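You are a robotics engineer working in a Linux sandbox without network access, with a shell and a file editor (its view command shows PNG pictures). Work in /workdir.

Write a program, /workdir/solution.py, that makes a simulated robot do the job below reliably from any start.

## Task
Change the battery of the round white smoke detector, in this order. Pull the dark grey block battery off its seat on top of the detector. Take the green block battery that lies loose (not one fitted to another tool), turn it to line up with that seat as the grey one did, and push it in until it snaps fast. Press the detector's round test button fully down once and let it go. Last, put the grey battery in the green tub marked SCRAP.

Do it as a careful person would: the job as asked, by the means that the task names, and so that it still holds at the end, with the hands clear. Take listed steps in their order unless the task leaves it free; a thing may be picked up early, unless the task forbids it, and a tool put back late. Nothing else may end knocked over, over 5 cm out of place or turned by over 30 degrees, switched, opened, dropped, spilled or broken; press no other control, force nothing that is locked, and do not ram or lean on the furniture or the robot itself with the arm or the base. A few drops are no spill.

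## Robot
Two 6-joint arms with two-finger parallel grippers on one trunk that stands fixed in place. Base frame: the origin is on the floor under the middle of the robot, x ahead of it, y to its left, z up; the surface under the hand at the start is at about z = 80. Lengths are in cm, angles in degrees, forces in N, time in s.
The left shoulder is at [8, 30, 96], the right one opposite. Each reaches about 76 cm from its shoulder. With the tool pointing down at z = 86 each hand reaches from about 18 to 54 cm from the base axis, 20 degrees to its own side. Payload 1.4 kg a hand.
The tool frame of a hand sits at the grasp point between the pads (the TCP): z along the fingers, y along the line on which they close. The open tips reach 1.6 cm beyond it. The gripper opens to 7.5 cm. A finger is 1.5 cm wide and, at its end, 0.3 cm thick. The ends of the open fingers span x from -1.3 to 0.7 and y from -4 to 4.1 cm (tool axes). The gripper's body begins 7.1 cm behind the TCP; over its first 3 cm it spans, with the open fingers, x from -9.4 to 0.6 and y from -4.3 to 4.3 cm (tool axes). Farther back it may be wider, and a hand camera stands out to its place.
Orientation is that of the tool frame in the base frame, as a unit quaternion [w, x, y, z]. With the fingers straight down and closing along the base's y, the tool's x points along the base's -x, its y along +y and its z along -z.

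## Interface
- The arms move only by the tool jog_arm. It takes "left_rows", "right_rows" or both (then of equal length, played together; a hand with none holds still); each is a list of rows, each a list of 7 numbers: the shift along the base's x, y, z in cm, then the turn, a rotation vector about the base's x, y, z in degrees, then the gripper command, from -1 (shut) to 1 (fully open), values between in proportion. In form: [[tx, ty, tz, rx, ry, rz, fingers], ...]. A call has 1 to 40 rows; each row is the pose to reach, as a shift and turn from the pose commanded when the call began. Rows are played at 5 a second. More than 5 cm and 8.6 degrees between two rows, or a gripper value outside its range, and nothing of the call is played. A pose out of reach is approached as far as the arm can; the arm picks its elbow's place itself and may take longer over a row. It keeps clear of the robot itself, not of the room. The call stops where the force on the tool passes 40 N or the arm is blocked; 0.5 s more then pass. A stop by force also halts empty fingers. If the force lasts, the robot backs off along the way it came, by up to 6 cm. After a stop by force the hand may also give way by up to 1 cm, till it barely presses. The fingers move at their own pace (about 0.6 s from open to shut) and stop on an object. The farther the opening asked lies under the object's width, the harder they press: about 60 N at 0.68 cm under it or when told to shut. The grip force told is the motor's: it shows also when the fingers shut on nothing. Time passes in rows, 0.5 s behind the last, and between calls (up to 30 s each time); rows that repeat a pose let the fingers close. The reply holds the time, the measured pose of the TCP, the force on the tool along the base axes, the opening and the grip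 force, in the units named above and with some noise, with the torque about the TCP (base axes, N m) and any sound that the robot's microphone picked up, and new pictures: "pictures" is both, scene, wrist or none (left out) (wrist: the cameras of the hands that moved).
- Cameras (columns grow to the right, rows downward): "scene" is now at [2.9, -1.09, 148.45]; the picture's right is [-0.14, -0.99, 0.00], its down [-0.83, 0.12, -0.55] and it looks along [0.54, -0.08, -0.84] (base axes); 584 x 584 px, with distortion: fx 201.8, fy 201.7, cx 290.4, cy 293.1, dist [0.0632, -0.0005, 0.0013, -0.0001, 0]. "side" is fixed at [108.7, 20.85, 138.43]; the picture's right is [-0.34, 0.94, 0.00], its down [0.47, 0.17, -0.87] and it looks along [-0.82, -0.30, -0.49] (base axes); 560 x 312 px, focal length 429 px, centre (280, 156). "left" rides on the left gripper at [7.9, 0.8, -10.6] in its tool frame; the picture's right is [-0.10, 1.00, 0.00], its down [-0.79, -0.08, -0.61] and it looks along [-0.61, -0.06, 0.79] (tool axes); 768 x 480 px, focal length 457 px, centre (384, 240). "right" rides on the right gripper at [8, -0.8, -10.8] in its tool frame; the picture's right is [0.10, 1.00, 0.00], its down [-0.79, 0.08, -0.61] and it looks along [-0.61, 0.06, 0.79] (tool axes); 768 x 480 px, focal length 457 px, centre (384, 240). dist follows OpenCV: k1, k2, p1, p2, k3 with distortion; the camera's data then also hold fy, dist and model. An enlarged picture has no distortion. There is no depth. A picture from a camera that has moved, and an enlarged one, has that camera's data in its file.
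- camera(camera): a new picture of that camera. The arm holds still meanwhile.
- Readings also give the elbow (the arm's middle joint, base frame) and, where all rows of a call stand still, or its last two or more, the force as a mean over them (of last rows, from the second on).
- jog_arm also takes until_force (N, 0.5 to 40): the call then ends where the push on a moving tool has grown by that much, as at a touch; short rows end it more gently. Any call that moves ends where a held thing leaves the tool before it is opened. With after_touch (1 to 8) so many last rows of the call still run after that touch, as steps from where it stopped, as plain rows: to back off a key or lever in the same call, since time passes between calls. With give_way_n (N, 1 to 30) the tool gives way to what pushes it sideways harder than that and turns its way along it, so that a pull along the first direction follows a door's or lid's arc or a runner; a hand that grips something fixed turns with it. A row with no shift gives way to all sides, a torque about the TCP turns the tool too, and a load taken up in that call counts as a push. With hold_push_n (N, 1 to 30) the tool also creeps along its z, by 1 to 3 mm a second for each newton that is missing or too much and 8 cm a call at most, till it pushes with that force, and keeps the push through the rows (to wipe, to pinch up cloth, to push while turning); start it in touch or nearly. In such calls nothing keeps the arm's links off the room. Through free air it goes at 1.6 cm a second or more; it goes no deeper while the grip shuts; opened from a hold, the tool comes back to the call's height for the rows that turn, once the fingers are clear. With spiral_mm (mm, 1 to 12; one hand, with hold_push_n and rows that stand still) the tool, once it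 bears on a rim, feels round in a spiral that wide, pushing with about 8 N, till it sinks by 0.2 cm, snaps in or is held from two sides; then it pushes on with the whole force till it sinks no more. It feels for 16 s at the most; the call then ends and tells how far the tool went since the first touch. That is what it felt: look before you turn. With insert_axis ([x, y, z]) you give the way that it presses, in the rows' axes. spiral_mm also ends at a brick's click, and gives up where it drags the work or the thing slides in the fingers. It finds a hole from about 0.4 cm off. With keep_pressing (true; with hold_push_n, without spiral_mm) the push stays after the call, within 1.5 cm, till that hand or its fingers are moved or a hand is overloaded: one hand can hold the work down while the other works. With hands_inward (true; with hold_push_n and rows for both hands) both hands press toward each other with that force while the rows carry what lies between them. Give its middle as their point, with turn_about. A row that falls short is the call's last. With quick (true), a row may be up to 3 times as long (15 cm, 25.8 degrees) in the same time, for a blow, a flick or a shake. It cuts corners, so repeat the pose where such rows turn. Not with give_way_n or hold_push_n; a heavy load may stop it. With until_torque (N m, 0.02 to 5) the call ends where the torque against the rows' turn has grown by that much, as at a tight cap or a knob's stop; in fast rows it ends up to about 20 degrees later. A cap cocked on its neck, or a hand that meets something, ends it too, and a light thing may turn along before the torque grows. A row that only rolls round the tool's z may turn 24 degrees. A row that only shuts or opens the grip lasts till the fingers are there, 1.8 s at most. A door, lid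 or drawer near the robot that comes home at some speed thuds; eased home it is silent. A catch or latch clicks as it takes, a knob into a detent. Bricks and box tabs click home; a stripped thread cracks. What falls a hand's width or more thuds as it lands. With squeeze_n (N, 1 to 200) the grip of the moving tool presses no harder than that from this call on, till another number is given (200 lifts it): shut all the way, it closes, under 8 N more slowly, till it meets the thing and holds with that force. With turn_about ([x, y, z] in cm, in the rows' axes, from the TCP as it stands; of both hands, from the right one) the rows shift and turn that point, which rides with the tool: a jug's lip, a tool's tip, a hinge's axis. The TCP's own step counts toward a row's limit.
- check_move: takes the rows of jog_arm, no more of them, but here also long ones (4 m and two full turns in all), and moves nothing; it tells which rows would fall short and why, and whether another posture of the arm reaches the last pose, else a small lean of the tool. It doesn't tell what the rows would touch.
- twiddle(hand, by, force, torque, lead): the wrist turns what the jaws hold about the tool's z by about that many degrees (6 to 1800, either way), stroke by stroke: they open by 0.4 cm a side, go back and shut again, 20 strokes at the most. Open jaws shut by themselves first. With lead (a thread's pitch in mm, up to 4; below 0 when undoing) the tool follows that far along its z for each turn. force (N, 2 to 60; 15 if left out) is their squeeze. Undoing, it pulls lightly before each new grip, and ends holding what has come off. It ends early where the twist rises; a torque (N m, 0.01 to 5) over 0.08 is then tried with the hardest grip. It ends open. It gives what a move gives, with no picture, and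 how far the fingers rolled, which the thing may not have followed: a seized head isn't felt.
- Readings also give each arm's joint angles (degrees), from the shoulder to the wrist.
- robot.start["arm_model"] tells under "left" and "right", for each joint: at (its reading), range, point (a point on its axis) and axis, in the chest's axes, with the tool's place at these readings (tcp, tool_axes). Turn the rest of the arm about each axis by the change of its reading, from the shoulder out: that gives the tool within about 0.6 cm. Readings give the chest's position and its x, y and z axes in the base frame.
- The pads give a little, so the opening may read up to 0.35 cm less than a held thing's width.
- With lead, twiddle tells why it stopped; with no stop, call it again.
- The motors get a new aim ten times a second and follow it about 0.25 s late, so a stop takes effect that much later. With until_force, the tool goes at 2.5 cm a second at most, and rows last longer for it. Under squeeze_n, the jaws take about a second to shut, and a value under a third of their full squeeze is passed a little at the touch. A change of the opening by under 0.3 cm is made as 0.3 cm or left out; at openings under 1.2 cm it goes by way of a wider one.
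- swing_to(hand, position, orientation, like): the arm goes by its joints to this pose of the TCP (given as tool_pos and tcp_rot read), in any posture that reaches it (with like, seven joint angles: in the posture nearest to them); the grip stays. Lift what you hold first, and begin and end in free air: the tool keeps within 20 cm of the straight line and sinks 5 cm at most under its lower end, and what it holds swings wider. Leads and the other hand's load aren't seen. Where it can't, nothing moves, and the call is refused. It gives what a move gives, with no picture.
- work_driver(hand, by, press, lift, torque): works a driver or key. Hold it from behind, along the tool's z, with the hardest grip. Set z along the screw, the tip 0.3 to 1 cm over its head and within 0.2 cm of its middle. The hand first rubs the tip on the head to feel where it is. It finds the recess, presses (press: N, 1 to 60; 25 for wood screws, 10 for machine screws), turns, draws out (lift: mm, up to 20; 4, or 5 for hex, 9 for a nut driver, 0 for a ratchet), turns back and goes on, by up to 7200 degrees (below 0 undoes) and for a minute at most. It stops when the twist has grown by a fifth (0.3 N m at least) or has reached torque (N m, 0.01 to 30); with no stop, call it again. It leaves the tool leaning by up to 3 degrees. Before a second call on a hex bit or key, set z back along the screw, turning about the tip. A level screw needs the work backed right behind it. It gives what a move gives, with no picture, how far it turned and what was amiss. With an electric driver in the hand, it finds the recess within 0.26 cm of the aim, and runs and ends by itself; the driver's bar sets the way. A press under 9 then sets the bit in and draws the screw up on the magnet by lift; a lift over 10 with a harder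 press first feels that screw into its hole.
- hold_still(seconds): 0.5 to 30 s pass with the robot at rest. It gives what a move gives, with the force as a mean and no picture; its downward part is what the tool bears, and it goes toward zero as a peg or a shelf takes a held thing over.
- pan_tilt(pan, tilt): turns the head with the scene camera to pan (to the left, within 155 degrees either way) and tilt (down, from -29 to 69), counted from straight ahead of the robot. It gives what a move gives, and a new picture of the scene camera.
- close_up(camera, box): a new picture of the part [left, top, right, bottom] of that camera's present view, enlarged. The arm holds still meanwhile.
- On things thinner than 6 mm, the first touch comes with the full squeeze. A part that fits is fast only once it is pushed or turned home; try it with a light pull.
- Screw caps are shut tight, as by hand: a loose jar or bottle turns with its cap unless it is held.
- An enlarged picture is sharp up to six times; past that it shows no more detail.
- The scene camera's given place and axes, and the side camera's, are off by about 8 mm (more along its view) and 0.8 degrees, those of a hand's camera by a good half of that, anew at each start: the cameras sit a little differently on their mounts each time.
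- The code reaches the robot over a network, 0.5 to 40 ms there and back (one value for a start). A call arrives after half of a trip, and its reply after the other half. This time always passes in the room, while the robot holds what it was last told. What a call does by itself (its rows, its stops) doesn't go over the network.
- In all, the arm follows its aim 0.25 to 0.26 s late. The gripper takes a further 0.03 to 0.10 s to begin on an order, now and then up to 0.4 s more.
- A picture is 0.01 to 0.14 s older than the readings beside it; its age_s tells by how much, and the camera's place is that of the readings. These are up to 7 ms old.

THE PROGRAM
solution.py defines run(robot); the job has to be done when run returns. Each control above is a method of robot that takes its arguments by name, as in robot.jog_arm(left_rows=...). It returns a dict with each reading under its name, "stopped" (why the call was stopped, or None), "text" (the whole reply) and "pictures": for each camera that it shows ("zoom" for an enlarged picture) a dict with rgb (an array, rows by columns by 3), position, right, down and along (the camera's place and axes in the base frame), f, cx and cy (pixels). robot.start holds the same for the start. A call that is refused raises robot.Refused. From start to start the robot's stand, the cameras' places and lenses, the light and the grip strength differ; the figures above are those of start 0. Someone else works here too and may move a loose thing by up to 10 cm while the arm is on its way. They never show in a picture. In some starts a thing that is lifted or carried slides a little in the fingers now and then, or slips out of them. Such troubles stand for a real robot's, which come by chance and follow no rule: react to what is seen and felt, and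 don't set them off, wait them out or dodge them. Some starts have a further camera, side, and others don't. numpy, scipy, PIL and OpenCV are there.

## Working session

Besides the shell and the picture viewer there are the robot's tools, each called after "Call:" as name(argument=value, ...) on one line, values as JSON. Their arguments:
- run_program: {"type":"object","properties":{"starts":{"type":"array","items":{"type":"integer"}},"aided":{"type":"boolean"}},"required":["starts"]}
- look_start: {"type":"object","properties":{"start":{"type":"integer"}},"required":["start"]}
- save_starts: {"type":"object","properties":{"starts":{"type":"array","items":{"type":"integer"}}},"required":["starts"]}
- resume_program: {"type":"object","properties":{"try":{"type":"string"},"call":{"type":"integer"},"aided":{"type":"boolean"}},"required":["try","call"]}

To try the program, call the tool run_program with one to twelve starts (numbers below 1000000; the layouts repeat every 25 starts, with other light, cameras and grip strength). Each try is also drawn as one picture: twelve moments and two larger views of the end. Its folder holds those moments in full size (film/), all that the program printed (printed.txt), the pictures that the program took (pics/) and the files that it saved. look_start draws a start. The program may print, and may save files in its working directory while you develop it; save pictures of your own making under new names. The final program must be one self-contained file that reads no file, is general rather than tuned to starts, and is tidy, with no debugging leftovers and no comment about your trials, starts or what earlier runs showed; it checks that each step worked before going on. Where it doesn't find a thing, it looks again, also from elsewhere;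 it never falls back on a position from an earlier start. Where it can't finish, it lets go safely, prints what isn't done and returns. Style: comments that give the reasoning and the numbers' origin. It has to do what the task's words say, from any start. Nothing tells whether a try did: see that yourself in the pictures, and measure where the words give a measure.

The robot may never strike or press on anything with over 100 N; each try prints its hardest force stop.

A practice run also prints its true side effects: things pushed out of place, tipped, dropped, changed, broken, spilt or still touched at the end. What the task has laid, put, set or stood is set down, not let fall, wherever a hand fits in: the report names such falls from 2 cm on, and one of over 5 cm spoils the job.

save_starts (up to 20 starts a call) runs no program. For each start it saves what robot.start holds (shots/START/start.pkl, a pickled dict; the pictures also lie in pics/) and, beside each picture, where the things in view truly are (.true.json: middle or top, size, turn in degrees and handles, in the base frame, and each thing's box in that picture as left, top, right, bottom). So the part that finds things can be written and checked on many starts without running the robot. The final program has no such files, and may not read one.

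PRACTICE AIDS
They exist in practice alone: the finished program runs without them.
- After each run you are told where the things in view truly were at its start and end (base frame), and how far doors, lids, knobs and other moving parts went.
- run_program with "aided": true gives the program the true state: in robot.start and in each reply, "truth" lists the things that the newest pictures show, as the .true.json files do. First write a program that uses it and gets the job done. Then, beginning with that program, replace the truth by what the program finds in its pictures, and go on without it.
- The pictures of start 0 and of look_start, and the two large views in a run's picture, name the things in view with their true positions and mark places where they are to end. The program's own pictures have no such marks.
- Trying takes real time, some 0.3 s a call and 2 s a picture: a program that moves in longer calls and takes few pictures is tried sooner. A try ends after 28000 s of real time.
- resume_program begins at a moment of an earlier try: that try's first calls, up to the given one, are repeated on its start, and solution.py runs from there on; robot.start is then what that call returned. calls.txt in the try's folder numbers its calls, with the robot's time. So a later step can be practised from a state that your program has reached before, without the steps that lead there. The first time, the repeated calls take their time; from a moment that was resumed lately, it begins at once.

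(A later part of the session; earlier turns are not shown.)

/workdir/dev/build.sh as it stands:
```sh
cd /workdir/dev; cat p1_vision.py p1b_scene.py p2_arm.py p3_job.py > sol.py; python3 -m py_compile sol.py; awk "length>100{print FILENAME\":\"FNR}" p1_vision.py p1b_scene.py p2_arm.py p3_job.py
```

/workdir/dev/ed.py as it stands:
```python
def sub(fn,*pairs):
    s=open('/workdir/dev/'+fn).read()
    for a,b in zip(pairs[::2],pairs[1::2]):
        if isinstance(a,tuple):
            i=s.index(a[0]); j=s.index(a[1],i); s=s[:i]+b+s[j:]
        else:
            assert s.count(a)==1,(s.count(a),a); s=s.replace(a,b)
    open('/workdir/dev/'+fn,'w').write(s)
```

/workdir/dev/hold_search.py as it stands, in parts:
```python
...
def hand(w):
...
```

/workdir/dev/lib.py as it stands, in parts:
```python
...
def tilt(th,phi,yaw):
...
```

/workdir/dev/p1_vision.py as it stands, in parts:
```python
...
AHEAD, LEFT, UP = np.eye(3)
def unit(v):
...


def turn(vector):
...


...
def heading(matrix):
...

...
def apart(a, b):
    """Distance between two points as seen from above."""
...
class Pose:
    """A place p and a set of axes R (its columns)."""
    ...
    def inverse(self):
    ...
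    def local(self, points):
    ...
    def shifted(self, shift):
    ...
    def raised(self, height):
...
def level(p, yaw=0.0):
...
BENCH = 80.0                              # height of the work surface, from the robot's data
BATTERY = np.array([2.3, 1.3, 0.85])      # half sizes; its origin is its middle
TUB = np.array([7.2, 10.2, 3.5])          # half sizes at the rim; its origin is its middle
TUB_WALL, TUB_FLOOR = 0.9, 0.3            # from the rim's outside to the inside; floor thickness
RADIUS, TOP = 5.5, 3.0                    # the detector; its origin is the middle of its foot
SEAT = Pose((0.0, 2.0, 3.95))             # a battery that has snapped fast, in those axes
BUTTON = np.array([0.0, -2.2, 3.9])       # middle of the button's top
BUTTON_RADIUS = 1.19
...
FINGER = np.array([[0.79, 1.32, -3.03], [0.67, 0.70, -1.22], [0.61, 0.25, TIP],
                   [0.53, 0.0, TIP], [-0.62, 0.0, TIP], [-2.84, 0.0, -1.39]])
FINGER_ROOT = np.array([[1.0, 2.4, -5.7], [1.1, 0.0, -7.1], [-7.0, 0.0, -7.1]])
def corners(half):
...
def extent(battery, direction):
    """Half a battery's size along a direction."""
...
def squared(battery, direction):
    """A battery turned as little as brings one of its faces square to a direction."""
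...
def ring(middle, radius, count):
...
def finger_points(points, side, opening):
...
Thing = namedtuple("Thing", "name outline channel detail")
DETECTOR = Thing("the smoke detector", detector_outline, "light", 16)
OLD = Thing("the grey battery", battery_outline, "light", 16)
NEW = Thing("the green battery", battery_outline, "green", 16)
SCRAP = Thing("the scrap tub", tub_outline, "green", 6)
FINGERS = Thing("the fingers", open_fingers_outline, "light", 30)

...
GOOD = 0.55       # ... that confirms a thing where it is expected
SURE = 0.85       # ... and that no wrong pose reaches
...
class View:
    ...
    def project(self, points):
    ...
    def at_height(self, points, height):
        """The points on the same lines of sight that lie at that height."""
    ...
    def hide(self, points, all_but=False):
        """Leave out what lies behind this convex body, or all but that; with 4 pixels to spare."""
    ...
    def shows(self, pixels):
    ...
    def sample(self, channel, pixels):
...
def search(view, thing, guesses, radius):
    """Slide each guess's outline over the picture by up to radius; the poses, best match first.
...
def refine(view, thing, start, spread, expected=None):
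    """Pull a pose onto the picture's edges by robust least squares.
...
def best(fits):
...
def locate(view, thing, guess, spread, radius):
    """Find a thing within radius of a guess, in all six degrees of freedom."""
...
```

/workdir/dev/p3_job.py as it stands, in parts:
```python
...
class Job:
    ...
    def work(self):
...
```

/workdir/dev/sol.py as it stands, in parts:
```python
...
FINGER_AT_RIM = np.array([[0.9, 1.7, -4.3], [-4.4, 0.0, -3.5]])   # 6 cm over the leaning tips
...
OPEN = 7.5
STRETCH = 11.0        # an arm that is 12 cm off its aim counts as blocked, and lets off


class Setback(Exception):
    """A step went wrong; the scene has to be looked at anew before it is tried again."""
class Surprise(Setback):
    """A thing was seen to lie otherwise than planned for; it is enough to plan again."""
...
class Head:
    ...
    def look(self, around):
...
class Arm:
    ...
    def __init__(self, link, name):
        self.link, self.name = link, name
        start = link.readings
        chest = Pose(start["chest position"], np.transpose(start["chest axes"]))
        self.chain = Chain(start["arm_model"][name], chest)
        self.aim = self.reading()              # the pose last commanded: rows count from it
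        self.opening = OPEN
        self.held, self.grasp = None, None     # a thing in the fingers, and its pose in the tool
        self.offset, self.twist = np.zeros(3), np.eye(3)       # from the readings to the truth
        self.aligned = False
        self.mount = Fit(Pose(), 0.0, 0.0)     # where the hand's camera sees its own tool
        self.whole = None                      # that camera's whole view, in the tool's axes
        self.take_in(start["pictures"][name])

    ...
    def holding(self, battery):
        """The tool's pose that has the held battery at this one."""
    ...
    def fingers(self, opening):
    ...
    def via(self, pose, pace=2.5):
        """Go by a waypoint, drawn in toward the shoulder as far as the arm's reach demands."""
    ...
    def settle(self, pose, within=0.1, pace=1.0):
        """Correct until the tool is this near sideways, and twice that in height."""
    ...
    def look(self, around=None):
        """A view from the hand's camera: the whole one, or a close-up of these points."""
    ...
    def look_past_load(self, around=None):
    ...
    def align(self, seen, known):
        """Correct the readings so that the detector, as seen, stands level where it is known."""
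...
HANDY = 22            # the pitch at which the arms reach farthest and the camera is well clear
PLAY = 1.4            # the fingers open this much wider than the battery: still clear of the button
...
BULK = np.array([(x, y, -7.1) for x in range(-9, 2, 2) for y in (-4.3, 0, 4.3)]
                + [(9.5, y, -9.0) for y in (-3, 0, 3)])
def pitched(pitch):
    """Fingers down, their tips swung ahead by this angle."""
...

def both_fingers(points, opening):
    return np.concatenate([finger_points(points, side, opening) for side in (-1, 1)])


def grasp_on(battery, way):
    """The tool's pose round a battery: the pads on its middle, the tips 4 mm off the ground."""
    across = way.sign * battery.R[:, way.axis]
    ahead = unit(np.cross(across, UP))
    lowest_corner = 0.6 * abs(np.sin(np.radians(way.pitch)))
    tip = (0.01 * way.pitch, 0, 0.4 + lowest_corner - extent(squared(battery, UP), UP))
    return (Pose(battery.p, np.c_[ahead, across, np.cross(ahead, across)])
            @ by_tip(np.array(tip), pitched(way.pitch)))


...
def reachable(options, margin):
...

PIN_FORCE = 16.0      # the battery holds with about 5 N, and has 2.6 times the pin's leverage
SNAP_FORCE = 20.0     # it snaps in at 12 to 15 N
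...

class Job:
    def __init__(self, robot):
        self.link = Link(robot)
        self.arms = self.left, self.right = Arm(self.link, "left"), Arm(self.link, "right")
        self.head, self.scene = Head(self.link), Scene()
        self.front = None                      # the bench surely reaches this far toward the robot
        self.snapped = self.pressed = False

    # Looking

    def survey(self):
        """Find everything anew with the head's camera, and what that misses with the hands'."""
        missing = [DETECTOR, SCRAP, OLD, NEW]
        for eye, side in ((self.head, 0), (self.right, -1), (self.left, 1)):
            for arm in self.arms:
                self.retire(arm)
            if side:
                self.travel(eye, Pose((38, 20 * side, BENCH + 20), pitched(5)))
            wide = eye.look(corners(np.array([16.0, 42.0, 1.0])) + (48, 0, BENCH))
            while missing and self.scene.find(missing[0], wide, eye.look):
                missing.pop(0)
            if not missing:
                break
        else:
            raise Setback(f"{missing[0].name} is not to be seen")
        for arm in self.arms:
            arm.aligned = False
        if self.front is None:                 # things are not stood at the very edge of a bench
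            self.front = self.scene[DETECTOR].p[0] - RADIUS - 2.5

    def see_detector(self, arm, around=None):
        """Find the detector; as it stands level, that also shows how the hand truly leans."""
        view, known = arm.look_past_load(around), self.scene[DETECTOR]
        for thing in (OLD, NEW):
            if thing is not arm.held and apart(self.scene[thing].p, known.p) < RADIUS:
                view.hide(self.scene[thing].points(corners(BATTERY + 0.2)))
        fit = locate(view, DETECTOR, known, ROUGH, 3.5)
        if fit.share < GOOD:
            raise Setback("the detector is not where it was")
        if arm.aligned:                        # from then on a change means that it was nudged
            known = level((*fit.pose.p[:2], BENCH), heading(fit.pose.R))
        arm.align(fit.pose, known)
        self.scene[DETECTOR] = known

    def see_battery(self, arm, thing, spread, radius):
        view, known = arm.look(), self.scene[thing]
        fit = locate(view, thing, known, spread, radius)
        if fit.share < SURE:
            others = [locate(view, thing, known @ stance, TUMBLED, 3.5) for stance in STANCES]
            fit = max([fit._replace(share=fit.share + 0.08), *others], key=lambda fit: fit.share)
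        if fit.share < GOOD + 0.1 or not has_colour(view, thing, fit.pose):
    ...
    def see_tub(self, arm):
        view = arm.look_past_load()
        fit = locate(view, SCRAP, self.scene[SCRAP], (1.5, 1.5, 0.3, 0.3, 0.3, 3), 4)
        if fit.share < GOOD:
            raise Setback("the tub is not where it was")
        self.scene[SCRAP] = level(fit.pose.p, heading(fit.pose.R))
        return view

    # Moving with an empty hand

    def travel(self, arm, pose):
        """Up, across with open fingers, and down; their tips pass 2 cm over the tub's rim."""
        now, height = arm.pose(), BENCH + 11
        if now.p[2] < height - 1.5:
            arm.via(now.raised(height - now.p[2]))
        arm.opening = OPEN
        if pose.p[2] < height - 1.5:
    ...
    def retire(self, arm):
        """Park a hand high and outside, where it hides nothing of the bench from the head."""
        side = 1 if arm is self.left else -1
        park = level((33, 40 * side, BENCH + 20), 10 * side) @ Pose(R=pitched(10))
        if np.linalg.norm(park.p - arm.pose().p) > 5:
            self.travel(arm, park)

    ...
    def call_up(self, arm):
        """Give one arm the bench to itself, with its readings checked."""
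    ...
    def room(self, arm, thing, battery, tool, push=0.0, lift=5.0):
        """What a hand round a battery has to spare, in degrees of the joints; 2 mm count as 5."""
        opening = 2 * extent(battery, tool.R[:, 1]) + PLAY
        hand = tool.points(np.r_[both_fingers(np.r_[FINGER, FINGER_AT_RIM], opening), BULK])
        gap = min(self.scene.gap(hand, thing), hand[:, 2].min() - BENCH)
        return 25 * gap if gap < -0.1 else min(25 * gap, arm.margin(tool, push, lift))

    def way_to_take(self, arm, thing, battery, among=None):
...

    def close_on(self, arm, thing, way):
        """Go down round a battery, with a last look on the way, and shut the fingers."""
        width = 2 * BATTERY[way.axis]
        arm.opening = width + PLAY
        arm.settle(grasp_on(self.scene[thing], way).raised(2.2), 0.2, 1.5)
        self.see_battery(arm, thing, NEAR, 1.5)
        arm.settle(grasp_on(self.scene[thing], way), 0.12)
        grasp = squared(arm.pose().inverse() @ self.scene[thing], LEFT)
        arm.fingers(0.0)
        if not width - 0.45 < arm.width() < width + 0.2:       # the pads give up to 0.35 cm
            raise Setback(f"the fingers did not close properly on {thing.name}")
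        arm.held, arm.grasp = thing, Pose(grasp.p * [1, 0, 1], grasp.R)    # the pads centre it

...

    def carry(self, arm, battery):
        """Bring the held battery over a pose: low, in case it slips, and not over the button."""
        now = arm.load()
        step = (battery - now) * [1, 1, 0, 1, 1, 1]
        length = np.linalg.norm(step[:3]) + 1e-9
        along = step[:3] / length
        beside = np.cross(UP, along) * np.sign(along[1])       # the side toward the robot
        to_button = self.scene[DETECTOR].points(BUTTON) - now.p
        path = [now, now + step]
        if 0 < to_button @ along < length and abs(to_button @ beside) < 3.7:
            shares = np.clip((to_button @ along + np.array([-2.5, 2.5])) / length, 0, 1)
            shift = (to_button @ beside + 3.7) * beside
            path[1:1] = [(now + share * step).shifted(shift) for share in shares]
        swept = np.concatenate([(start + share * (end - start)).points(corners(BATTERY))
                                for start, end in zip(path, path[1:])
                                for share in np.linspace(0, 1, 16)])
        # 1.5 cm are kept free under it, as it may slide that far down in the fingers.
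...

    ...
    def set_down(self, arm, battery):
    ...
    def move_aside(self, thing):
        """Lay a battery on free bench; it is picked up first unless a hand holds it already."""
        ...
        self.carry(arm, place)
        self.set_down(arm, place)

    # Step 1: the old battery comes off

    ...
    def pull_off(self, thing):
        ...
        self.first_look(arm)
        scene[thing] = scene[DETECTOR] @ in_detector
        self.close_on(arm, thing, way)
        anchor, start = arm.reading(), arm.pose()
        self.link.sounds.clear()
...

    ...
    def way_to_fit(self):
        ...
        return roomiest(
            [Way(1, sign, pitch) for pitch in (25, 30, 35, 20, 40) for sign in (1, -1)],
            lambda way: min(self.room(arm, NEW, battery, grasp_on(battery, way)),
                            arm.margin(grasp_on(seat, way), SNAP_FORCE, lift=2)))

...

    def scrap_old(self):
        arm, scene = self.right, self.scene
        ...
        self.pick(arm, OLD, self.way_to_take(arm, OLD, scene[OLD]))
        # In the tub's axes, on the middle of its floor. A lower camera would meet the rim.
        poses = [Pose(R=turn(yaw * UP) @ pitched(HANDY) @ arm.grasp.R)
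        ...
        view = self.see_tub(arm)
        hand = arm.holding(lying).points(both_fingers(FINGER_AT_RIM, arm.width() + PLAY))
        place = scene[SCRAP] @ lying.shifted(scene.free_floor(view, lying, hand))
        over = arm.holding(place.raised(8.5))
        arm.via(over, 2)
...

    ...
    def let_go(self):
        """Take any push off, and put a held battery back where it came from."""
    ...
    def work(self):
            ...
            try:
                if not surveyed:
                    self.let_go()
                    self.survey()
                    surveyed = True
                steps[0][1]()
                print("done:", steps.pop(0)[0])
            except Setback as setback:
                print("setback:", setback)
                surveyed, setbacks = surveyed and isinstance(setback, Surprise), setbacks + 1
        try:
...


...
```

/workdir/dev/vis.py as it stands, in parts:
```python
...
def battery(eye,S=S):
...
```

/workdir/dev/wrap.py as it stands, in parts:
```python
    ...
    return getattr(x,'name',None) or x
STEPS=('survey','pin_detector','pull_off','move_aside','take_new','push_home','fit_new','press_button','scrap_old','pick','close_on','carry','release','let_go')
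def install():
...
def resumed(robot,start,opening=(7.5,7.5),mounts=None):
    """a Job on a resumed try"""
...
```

```bash
cd /workdir/dev; cat > p1b_scene.py <<'EOF'


# --------------------------------------------------------------------------------------- scene

STANCES = Pose(), Pose(R=turn(90 * AHEAD)), Pose(R=turn(90 * LEFT))   # flat, on its side, on end
FLIPS = [Pose(R=turn(180 * axis)) for axis in (0 * UP, UP, AHEAD, LEFT)]   # all of one outline
DRUM = np.concatenate([ring(height * UP, RADIUS, 12)[:, 0] for height in (0, TOP)])
CELL = 0.2                               # of the map of the tub's floor
ROUGH = (1, 1, 1, 2.5, 2.5, 4)           # how far a pose may be off at a hand's first look
NEAR = (0.3, 0.3, 0.3, 1.5, 1.5, 2)      # ... at a further look from nearly the same place
TUMBLED = (1, 1, 1, 15, 15, 15)          # ... and where a battery may lean on something


def tone(view, channel, battery):
    """A channel's value on a battery, away from its edges and the print along its middle."""
    pixels = view.project(battery.points(corners(0.55 * BATTERY)))
    return np.median(view.sample(channel, pixels[None]))


def has_colour(view, thing, battery):
    """The green battery reads 0.4 to 0.8, the tub 0.3, the grey one about 0, copper under -0.2."""
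    greenness = -tone(view, "green", battery)
    return greenness > 0.25 if thing is NEW else -0.12 < greenness < 0.15


def stands_out(view, thing, battery):
    """Whether a battery has its colour, and differs from most of what lies around it."""
    outside = corners(BATTERY + [1.0, 1.0, 0.0])
    outside = np.r_[outside, outside * [0, 1, 1], outside * [1, 0, 1]]
    around = view.sample(thing.channel, view.project(battery.points(outside))[None])
    contrast = np.percentile(around, 40) - tone(view, thing.channel, battery)
    return contrast > 0.2 and has_colour(view, thing, battery)


def top_strip(view, battery, half_length, half_width):
    """The strip along a battery's top that bears its print, as if seen from straight above."""
    x, y = np.meshgrid(*(np.arange(-half, half, 0.05) for half in (half_length, half_width)))
    points = np.dstack([x, y, np.full_like(x, BATTERY[2])])
    return view.sample("light", view.project(battery.points(points)))


def nearest_flip(battery, other):
    return max((battery @ flip for flip in FLIPS), key=lambda pose: np.sum(pose.R * other.R))


def room_in_tub(points):
    """How far points, in the tub's axes, keep inside its walls or else above its rim."""
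    return np.maximum(np.min((INSIDE - np.abs(points))[..., :2], -1), points[..., 2] - TUB[2])


class Scene(dict):
    """The newest pose of each thing, and the means to find it in a view from above."""

    lettering = None                      # the grey battery's print, as it read on the seat

    def seat(self):
        return self[DETECTOR] @ SEAT

    def on_seat(self, thing):
        return np.linalg.norm(self[thing].p - self.seat().p) < 0.8

    def in_tub(self, point):
        return np.all(np.abs(self[SCRAP].local(point)[:2]) < TUB[:2])

    def gap(self, points, moving):
        """The least room between these points and the things that stand still."""
        gaps = []
        for top, radius in ((TOP * UP, RADIUS), (BUTTON, BUTTON_RADIUS)):
            top = self[DETECTOR].points(top)
            gaps.append(np.maximum(apart(points, top) - radius, points[..., 2] - top[2]))
        for thing, half in ((SCRAP, TUB), (OLD, BATTERY), (NEW, BATTERY)):
            if thing is not moving:
                gaps.append(np.max(np.abs(self[thing].local(points)) - half, -1))
        return np.min(gaps)

    def masked(self, view, thing, point):
        """Leave out of a view what may hide a battery at this point; gives what to seek there."""
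        if self.in_tub(point):                 # on that dark floor only its colour sets it off
            view.hide(self[SCRAP].points(corners(INSIDE)[1::2]), all_but=True)
            return thing._replace(channel="colour")
        for other, body in ((SCRAP, corners(TUB)), (DETECTOR, DRUM)):
            in_front = apart(self[other].p, view.camera.p) < apart(point, view.camera.p)
            if in_front and apart(self[other].p, point) > RADIUS:
                view.hide(self[other].points(body))
        return thing

    # On the bench

    def grounded(self, view, thing, pose):
        """Slide a pose along the line of sight till it rests on the detector or the bench."""
        rest, height = squared(pose, UP).R, TUB[2] if thing is SCRAP else 0.0
        if thing in BATTERIES:
            height = extent(Pose(R=rest), UP)
            on_top = view.at_height(pose.p, BENCH + TOP + height)
            if apart(on_top, self[DETECTOR].p) < RADIUS - 0.7:
                return Pose(on_top, rest)
        return Pose(view.at_height(pose.p, BENCH + height), rest)

    def guesses(self, view, thing, point):
        """The ways in which a thing may rest where this point is seen."""
        if thing is DETECTOR:                  # its slots repeat every 15 degrees
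            poses = [level(point, yaw) for yaw in range(-6, 7, 3)]
        elif thing is SCRAP:
            poses = [level(point, yaw) for yaw in range(-90, 90, 6)]
        else:
            poses = [level(point, yaw) @ stance for yaw in range(-90, 90, 10) for stance in STANCES]
        return [self.grounded(view, thing, pose) for pose in poses]

    def fit_near(self, view, thing, point):
        """The best fit of a thing near a point, in whichever way it may rest."""
        def fit(guesses, radius):
            reduced = view.reduced(point, 1.5 * thing.detail)
            return best(refine(reduced, thing, squared(pose, UP), (1.5, 1.5, 1.5, 1, 1, 5))
                        for pose in search(view, thing, guesses, radius)[:5])

        guesses = self.guesses(view, thing, point)
        if thing in BATTERIES:
            self.masked(view, thing, point)
        else:              # the camera may be 3 cm off along its view, which shows in large things
            sight = unit(point - view.camera.p)
            guesses = [guess.shifted(1.5 * k * sight) for guess in guesses for k in range(-2, 3)]
        found = fit(guesses, 3)
        if thing is DETECTOR:
            found = fit([found.pose @ level((0, 0, 0), yaw) for yaw in range(0, 360, 15)], 0.3)
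        if thing in BATTERIES and GOOD < found.share < SURE:
            found = locate(view, thing, found.pose, TUMBLED, 1)
        return found._replace(pose=self.grounded(view, thing, found.pose))

    def candidates(self, thing, wide):
        """Where a thing may be: where it last was, then all over the bench, likeliest first."""
        if thing in self:
            yield self[thing].p
        elif thing is OLD:
            yield self.seat().p
        places = [np.array([x, y, BENCH]) for x in (38, 49, 60) for y in range(-44, 45, 11)]
        guesses = [guess for place in places for guess in self.guesses(wide, thing, place)]
        for pose in search(wide, thing, guesses, 7):
            pose = self.grounded(wide, thing, pose)
            if thing not in BATTERIES or stands_out(wide, thing, pose):
                yield pose.p

    def find(self, thing, wide, close_up):
        """Seek a thing in a wide view, and check up to six places in close-ups."""
        tried = []
        for point in self.candidates(thing, wide):
            if len(tried) == 6:
                break
            if any(apart(point, other) < 2 for other in tried):
                continue
            tried.append(point)
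            view = close_up(point + corners(np.array([11.0, 15.0, 1.0])))
            fit = self.fit_near(view, thing, point)
            if thing not in BATTERIES:
                found = fit.shown * fit.share > GOOD + 0.1
            else:                              # a mere gap between two blocks has two of its edges
                found = fit.shown > 0.55 and fit.share > SURE and stands_out(view, thing, fit.pose)
            if found:
                self.note(view, thing, fit.pose)
                return True
        return False

    def note(self, view, thing, pose):
        self[thing] = self.oriented(view, pose) if thing is NEW else pose
        if thing is OLD and self.lettering is None and self.on_seat(OLD):
            self.lettering = top_strip(view, nearest_flip(pose, self.seat()), 1.75, 0.4)

    def oriented(self, view, battery):
        """Tell the green battery's top and front by its print, which is like the grey one's.

        The print matches by about 0.95, read backwards by 0.75, and a blank face by 0.1. So a
        face that is out of sight counts 0.3, and the way it lay before has a small lead.
        """
        def match(pose):
            if self.lettering is None or unit(view.camera.p - pose.p) @ pose.R[:, 2] < 0.35:
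                return 0.3
            strip = top_strip(view, pose, 2.1, 0.7)
            return cv2.matchTemplate(strip, self.lettering, cv2.TM_CCOEFF_NORMED).max()

        as_before = nearest_flip(battery, self.get(NEW, self.seat()))
        poses = [as_before @ flip for flip in FLIPS]
        return poses[np.argmax(np.array([match(pose) for pose in poses]) + [0.08, 0, 0, 0])]

    # In the tub

    def find_in_tub(self, view):
        """Seek the grey battery all over the tub's floor, where it may lean on other scrap."""
        sought = self.masked(view, OLD, self[SCRAP].p)
        guesses = [self[SCRAP] @ level((x, y, -2), yaw) @ stance for x in (-3, 3)
                   for y in (-6, 0, 6) for yaw in range(-90, 90, 15) for stance in STANCES]
        grey = [pose for pose in search(view, sought, guesses, 3.5) if has_colour(view, OLD, pose)]
        if not grey:
            return False
        fit = best(locate(view, sought, pose, TUMBLED, 1) for pose in grey[:4])
        found = fit.share > GOOD + 0.15 and has_colour(view, OLD, fit.pose)
        if found:
            self[OLD] = fit.pose
        return found

    def free_floor(self, view, battery, fingers):
        """How to shift a battery from the tub's middle to where the floor has most room.

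        Its pose and the fingers' points, which keep 6 mm from the walls, are in the tub's axes.
        """
        x, y = np.meshgrid(*(np.arange(-half, half, CELL) for half in INSIDE[:2]), indexing="ij")
        shifts = np.dstack([x, y, np.zeros_like(x)])
        # The scrap is about 1.6 cm thick, so its outline is traced at half that height.
        pixels = view.project(self[SCRAP].points(shifts + (TUB_FLOOR + 0.8 - TUB[2]) * UP))
        self.masked(view, OLD, self[SCRAP].p)
        bare = view.shows(pixels) & (view.sample("green", pixels) < 0)
        footprint = np.array([extent(battery, LEFT) + 0.6, extent(battery, AHEAD) + 0.3])
        window = tuple(np.round(2 * footprint / CELL).astype(int) | 1)
        room = cv2.blur(bare.astype(np.float32), window, borderType=cv2.BORDER_CONSTANT)
        body = shifts[:, :, None] + np.r_[fingers, battery.points(corners(BATTERY))]
        room[room_in_tub(body).min(-1) < 0.6] = -1
        return shifts.reshape(-1, 3)[np.argmax(room - 0.005 * np.linalg.norm(shifts, axis=2))]
EOF
python3 - <<'EOF'
from ed import sub
sub('p1_vision.py',
'''TUB_WALL, TUB_FLOOR = 0.9, 0.3            # from the rim's outside to the inside; floor thickness
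''','''INSIDE = TUB - (0.9, 0.9, 0.0)            # ... and within its walls
TUB_FLOOR = 0.3                           # thickness
''',
'''FINGERS = Thing(''','''BATTERIES = OLD, NEW
FINGERS = Thing(''')
sub('p2_arm.py',
'''STRETCH = 11.0        # an arm that is 12 cm off its aim counts as blocked, and lets off
''','''STRETCH = 9.5         # an arm lets off when it is 12 cm from its aim; readings may be 2.5 cm off
''')
sub('p3_job.py',
('''def both_fingers(''','''def grasp_on('''),
'''def both_fingers(opening):
    """Points down the fingers' backs and up their pads, in the tool's axes."""
    path = np.r_[FINGER_ROOT[:1], FINGER, FINGER_ROOT[2:]]
    points = np.linspace(path[:-1], path[1:], 8).reshape(-1, 3)
    return np.concatenate([finger_points(points, side, opening) for side in (-1, 1)])


''',
('''PIN_FORCE =''','''class Job:'''),
'''PIN_FORCE = 14.0      # the battery holds with about 5 N, and has 2.6 times the pin's leverage
SNAP_FORCE = 20.0     # it snaps in at 12 to 15 N
BUTTON_FORCE = 10.0   # the button bottoms at under 5 N
SETBACKS = 14
WORKPLACE = corners(np.array([16.0, 42.0, 1.0])) + (48, 0, BENCH)      # all that the arms reach


''',
'''self.snapped = self.pressed = False''','''self.snapped = self.pressed = self.scrapped = False''',
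('''    def survey(self):''','''    # Moving with an empty hand'''),
'''    def survey(self):
        """Find everything anew with the head's camera, and what that misses with the hands'."""
        for arm in self.arms:
            self.retire(arm)
        wide = self.head.look(WORKPLACE)
        for thing in (DETECTOR, SCRAP, OLD, NEW):
            if not (self.scene.find(thing, wide, self.head.look)
                    or thing is OLD and self.peer_into_tub()
                    or any(self.seek(arm, thing) for arm in self.arms)):
                raise Setback(f"{thing.name} is not to be seen")
        for arm in self.arms:
            arm.aligned = False
        if self.front is None:                 # things are not stood at the very edge of a bench
            self.front = self.scene[DETECTOR].p[0] - RADIUS - 2.5

    def seek(self, arm, thing):
        """Look over an arm's half of the bench, from nearer and steeper than the head can."""
        self.travel(arm, Pose((40, 20 * arm.side, BENCH + 20), pitched(0)))
        found = self.scene.find(thing, arm.look(WORKPLACE), arm.look)
        self.retire(arm)
        return found

    def peer_into_tub(self):
        """Only with the hand turned sideways can its camera look straight down on all the floor."""
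        arm = self.right
        poses = [level(self.scene[SCRAP].p, yaw) @ Pose((-1.3, 0, 8.5), pitched(pitch))
                 for pitch in (-25, -15, -5) for yaw in (-90, 90, -60, 60)]
        self.travel(arm, reachable(poses, arm.margin))
        found = self.scene.find_in_tub(self.see_tub(arm))
        self.retire(arm)
        return found

    def see_detector(self, arm, around=None):
        """Find the detector; as it stands level, that also shows how the hand truly leans."""
        view, known = arm.look_past_load(around), self.scene[DETECTOR]
        for thing in BATTERIES:
            if thing is not arm.held and apart(self.scene[thing].p, known.p) < RADIUS:
                view.hide(self.scene[thing].points(corners(BATTERY + 0.2)))
        fit = locate(view, DETECTOR, known, ROUGH, 3.5)
        # Had it been turned by a slot or two, only its lamp and button would show that.
        view = view.reduced(known.p, 1.5 * DETECTOR.detail)
        shares = [refine(view, DETECTOR, fit.pose @ level((0, 0, 0), yaw), NEAR).share
                  for yaw in (0, -30, -15, 15, 30)]
        if fit.share < GOOD or max(shares) > shares[0] + 0.05:
            raise Setback("the detector is not where it was")
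        if arm.aligned:                        # from then on a change means that it was nudged
            known = level((*fit.pose.p[:2], BENCH), heading(fit.pose.R))
        arm.align(fit.pose, known)
        self.scene[DETECTOR] = known

    def see_tub(self, arm):
        """Find the tub, which stands level too; gives the view, set right by that."""
        view = arm.look_past_load()
        fit = locate(view, SCRAP, self.scene[SCRAP], (1.5, 1.5, 0.5, 2, 2, 3), 4)
        if fit.share < GOOD:
            raise Setback("the tub is not where it was")
        self.scene[SCRAP] = level((*fit.pose.p[:2], BENCH + TUB[2]), heading(fit.pose.R))
        arm.align(fit.pose, self.scene[SCRAP])
        view.camera = self.scene[SCRAP] @ fit.pose.inverse() @ view.camera
        return view

    def see_battery(self, arm, thing, spread, radius):
        view, known = arm.look(), self.scene[thing]
        sought = self.scene.masked(view, thing, known.p)
        fit = locate(view, sought, known, spread, radius)
        if fit.share < SURE:
            others = [locate(view, sought, known @ stance, TUMBLED, 3.5) for stance in STANCES]
            fit = best([fit._replace(share=fit.share + 0.08), *others])
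        if fit.share < GOOD + 0.1 or not has_colour(view, thing, fit.pose):
            raise Setback(f"{thing.name} is not where it was")
        # Glare on its top can cost a battery its far edge, and so a few degrees of tilt.
        lying = squared(fit.pose, UP)
        seen = lying if np.linalg.norm((lying - fit.pose)[3:]) < 6 else fit.pose
        self.scene[thing] = seen
        if np.linalg.norm((seen - known)[3:]) > 12:
            self.scene.note(view, thing, seen)
            raise Surprise(f"{thing.name} lies at another angle")

''',
'''        side = 1 if arm is self.left else -1
        park = level((33, 40 * side, BENCH + 20), 10 * side) @ Pose(R=pitched(10))
''','''        park = level((33, 40 * arm.side, BENCH + 20), 10 * arm.side) @ Pose(R=pitched(10))
''',
'''        hand = tool.points(np.r_[both_fingers(np.r_[FINGER, FINGER_AT_RIM], opening), BULK])
        gap = min(self.scene.gap(hand, thing), hand[:, 2].min() - BENCH)
''','''        hand = tool.points(np.r_[both_fingers(opening), BULK])
        if self.scene.in_tub(battery.p):
            gap = room_in_tub(self.scene[SCRAP].local(hand)).min()
        else:
            gap = min(self.scene.gap(hand, thing), hand[:, 2].min() - BENCH)
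''',
('''    def close_on(''','''    def carry('''),
'''    def approach(self, arm, thing, way):
        """Come down to just over a battery with the fingers set, and take a last look."""
        arm.opening = 2 * BATTERY[way.axis] + PLAY
        arm.settle(grasp_on(self.scene[thing], way).raised(2.2), 0.2, 1.5)
        self.see_battery(arm, thing, NEAR, 1.5)

    def close_on(self, arm, thing, way):
        width = 2 * BATTERY[way.axis]
        arm.settle(grasp_on(self.scene[thing], way), 0.12)
        grasp = squared(arm.pose().inverse() @ self.scene[thing], LEFT)
        arm.fingers(0.0)
        if not width - 0.45 < arm.width() < width + 0.2:       # the pads give up to 0.35 cm
            raise Setback(f"the fingers did not close properly on {thing.name}")
        arm.held, arm.grasp = thing, Pose(grasp.p * [1, 0, 1], grasp.R)    # the pads centre it

    def pick(self, arm, thing, way):
        self.call_up(arm)
        self.travel(arm, grasp_on(self.scene[thing], way).raised(4.5))
        self.see_battery(arm, thing, ROUGH, 3.5)
        self.approach(arm, thing, way)
        self.close_on(arm, thing, way)

''',
'''        scene[thing] = scene[DETECTOR] @ in_detector
''','''        scene[thing] = scene[DETECTOR] @ in_detector
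        self.approach(arm, thing, way)
''',
'''for pitch in (25, 30, 35, 20, 40) for sign in (1, -1)],
            lambda way: min(''','''for pitch in (HANDY, 30, 15, 40) for sign in (1, -1)],
            lambda way: min(''',
('''    def scrap_old(self):''','''        # In the tub's axes'''),
'''    def pick_from_tub(self, arm):
        """A battery that has slipped into the tub is taken up again, to be set down properly."""
        way = self.way_to_take(arm, OLD, self.scene[OLD])
        if not way:
            raise Setback("the grey battery fell into the tub, where the fingers cannot get at it")
        # The rim would hide it from close by, so the last look is from above that.
        self.travel(arm, grasp_on(self.scene[OLD], way) @ Pose((-1.5, 0, -9)))
        in_tub = self.scene[SCRAP].inverse() @ self.scene[OLD]
        self.see_tub(arm)
        self.scene[OLD] = self.scene[SCRAP] @ in_tub
        self.see_battery(arm, OLD, ROUGH, 2)
        arm.opening = 2 * BATTERY[way.axis] + PLAY
        arm.settle(grasp_on(self.scene[OLD], way).raised(7.5), 0.2)
        self.close_on(arm, OLD, way)

    def scrap_old(self):
        arm, scene = self.right, self.scene
        if not scene.in_tub(scene[OLD].p):
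            if not self.way_to_take(arm, OLD, scene[OLD]):
                self.move_aside(OLD)
            self.pick(arm, OLD, self.way_to_take(arm, OLD, scene[OLD]))
        elif self.scrapped:
            return
        else:
            self.pick_from_tub(arm)
''',
'''        hand = arm.holding(lying).points(both_fingers(FINGER_AT_RIM, arm.width() + PLAY))
        place = scene[SCRAP] @ lying.shifted(scene.free_floor(view, lying, hand))
''','''        fingers = arm.holding(lying).points(both_fingers(arm.width() + PLAY))
        place = scene[SCRAP] @ lying.shifted(scene.free_floor(view, lying, fingers))
''',
'''        self.set_down(arm, place)
        arm.via(over.shifted''','''        self.set_down(arm, place)
        self.scrapped = True
        arm.via(over.shifted''',
'''                if not surveyed:
                    self.let_go()
                    self.survey()
''','''                self.let_go()
                if not surveyed:
                    self.survey()
''',
'''            except Setback as setback:
                print("setback:", setback)
                surveyed''','''            except (Setback, ValueError, cv2.error) as setback:    # the last two: a useless picture
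                print("setback:", setback)
                surveyed''')
sub('p2_arm.py',
'''        self.link, self.name = link, name
''','''        self.link, self.name, self.side = link, name, 1 if name == "left" else -1
''')
EOF
sh build.sh; grep -n "TUB_WALL\|FINGER_AT_RIM\|is_grey" sol.py; python3 t6.py | awk '{print}' | grep -v True
```

```text
(no output)
```

```bash
cd /workdir/dev; python3 - <<'EOF'
from ed import sub
sub('p3_job.py',
'''        if not scene.in_tub(scene[OLD].p):
            if not self.way_to_take(arm, OLD, scene[OLD]):
                self.move_aside(OLD)
            self.pick(arm, OLD, self.way_to_take(arm, OLD, scene[OLD]))
        elif self.scrapped:
            return
        else:
            self.pick_from_tub(arm)
''','''        self.scrapped &= scene.in_tub(scene[OLD].p)
        if self.scrapped:
            return
        if scene.in_tub(scene[OLD].p):
            self.pick_from_tub(arm)
        else:
            if not self.way_to_take(arm, OLD, scene[OLD]):
                self.move_aside(OLD)
            self.pick(arm, OLD, self.way_to_take(arm, OLD, scene[OLD]))
''')
sub('wrap.py',"'close_on','carry'","'close_on','pick_from_tub','peer_into_tub','seek','carry'")
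EOF
sh build.sh; cat > ../solution.py <<'EOF'
import sys; sys.path.insert(0,'/workdir/dev')
import wrap, numpy as np
from wrap import S
S.SETBACKS=5
def main(robot):
    j=wrap.resumed(robot,10,(7.5,0)); arm=j.right
    arm.offset=np.array([0.95,-0.93,-0.97]); arm.twist=S.turn(np.array([-6.4,1.1,-1.]))
    j.snapped=j.pressed=True
    j.scene[S.OLD]=S.level((43.5,-4.8,80.85))
    j.work()
def run(robot): wrap.run(robot,main)
EOF
```

```text
(no output)
```

Call:
resume_program(try="023_start10", call=144, aided=true)

```text
start 10: the program ran to its end; ended at 309 s after 110 calls; force stops 0; side effects: old cell was dropped, not set down; grey block battery was let fall 8 cm into its place; picture: runs/030_start10/film.png
truly, at the start (base frame, cm): smoke detector middle [45.0, 5.0, 81.5], turned 0.0 degrees; smoke detector test button middle [45.0, 2.8, 83.4], slid to -0.0 (shut 0.0, open 0.4); grey block battery middle [45.0, 7.0, 83.9], turned 0.0 degrees; green offcut tub middle [47.0, -23.0, 83.5], turned -90.0 degrees; green block battery middle [45.0, 18.0, 80.8], turned 0.0 degrees; pipe offcut middle [44.2, -26.0, 81.1], turned -81.0 degrees; pipe offcut middle [47.2, -25.9, 81.1], turned -63.0 degrees; pipe offcut middle [44.2, -19.0, 81.1], turned -90.0 degrees; pipe offcut middle [47.2, -18.9, 81.1], turned -72.0 degrees; pipe offcut middle [50.2, -18.9, 81.1], turned -54.0 degrees; fixing batten middle [63.0, 32.0, 82.2], turned -90.0 degrees; stud offcut middle [63.0, 7.0, 83.1], turned -90.0 degrees; skirting sample middle [62.5, -21.0, 85.9], turned -90.0 degrees; oak moulding middle [62.0, -44.0, 84.0], turned -90.0 degrees; claw hammer middle [75.8, 26.3, 81.6], turned -90.0 degrees; drill driver chuck middle [78.7, 41.0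, 100.7], turned to -0.0 degrees (shut 0.0, open 360.0)
truly, at the end (base frame, cm): smoke detector middle [45.0, 5.1, 81.5], turned 1.0 degrees; smoke detector test button middle [45.0, 2.9, 83.4], slid to -0.0 (shut 0.0, open 0.4); grey block battery middle [44.9, -15.5, 81.2], turned 3.0 degrees; green offcut tub middle [46.5, -23.1, 83.5], turned -90.0 degrees; pipe offcut middle [40.9, -26.5, 81.1], turned -82.0 degrees; pipe offcut middle [45.6, -26.8, 81.1], turned -60.0 degrees; pipe offcut middle [40.5, -20.3, 81.1], turned -90.0 degrees; pipe offcut middle [42.6, -20.9, 81.2], turned -78.0 degrees; pipe offcut middle [46.0, -21.6, 81.2], turned -52.0 degrees; left screw head middle [63.0, 42.0, 86.6], turned to -0.0 degrees (shut 0.0, open 360.0); left screw middle [63.0, 42.0, 85.3], slid to -0.0 (shut 0.0, open 2.2); middle screw head middle [63.0, 32.0, 86.6], turned to -0.0 degrees (shut 0.0, open 360.0); middle screw middle [63.0, 32.0, 85.3], slid to -0.0 (shut 0.0, open 2.2); oak moulding middle [62.0, -44.0, 84.0], turned -90.0 degrees; fixing batten middle [63.0, 32.0, 82.2], turned -90.0 degrees; green block battery middle [45.0, 7.1, 83.9], turned 0.0 degrees
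truly, parts that move: smoke detector test button slides from 0 (shut) to 4 (open) mm: -0 at the start, -0 to -0 on the way, -0 at the end; drill driver chuck turns from 0 (shut) to 360 (open) degrees: -0 at the start, -0 to -0 on the way, -0 at the end; proud nail slides from 0 (shut) to 16 (open) mm: 0 at the start, 0 to 0 on the way, 0 at the end; fluted dowel slides from 0 (shut) to 25 (open) mm: 0 at the start, 0 to 0 on the way, 0 at the end; left screw head turns from 0 (shut) to 360 (open) degrees: -0 at the start, -0 to -0 on the way, -0 at the end; left screw slides from 0 (shut) to 22 (open) mm: -0 at the start, -0 to -0 on the way, -0 at the end; middle screw head turns from 0 (shut) to 360 (open) degrees: -0 at the start, -0 to -0 on the way, -0 at the end; middle screw slides from 0 (shut) to 22 (open) mm: -0 at the start, -0 to -0 on the way, -0 at the end
done: pull off the grey battery
done: snap in the green battery
done: press the test button
setback: the grey battery is not where it was
setback: the grey battery is not where it was
setback: the right hand does not get to its place
setback: the grey battery is not where it was
setback: the grey battery is not to be seen
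NOT DONE: put the grey battery in the tub
```

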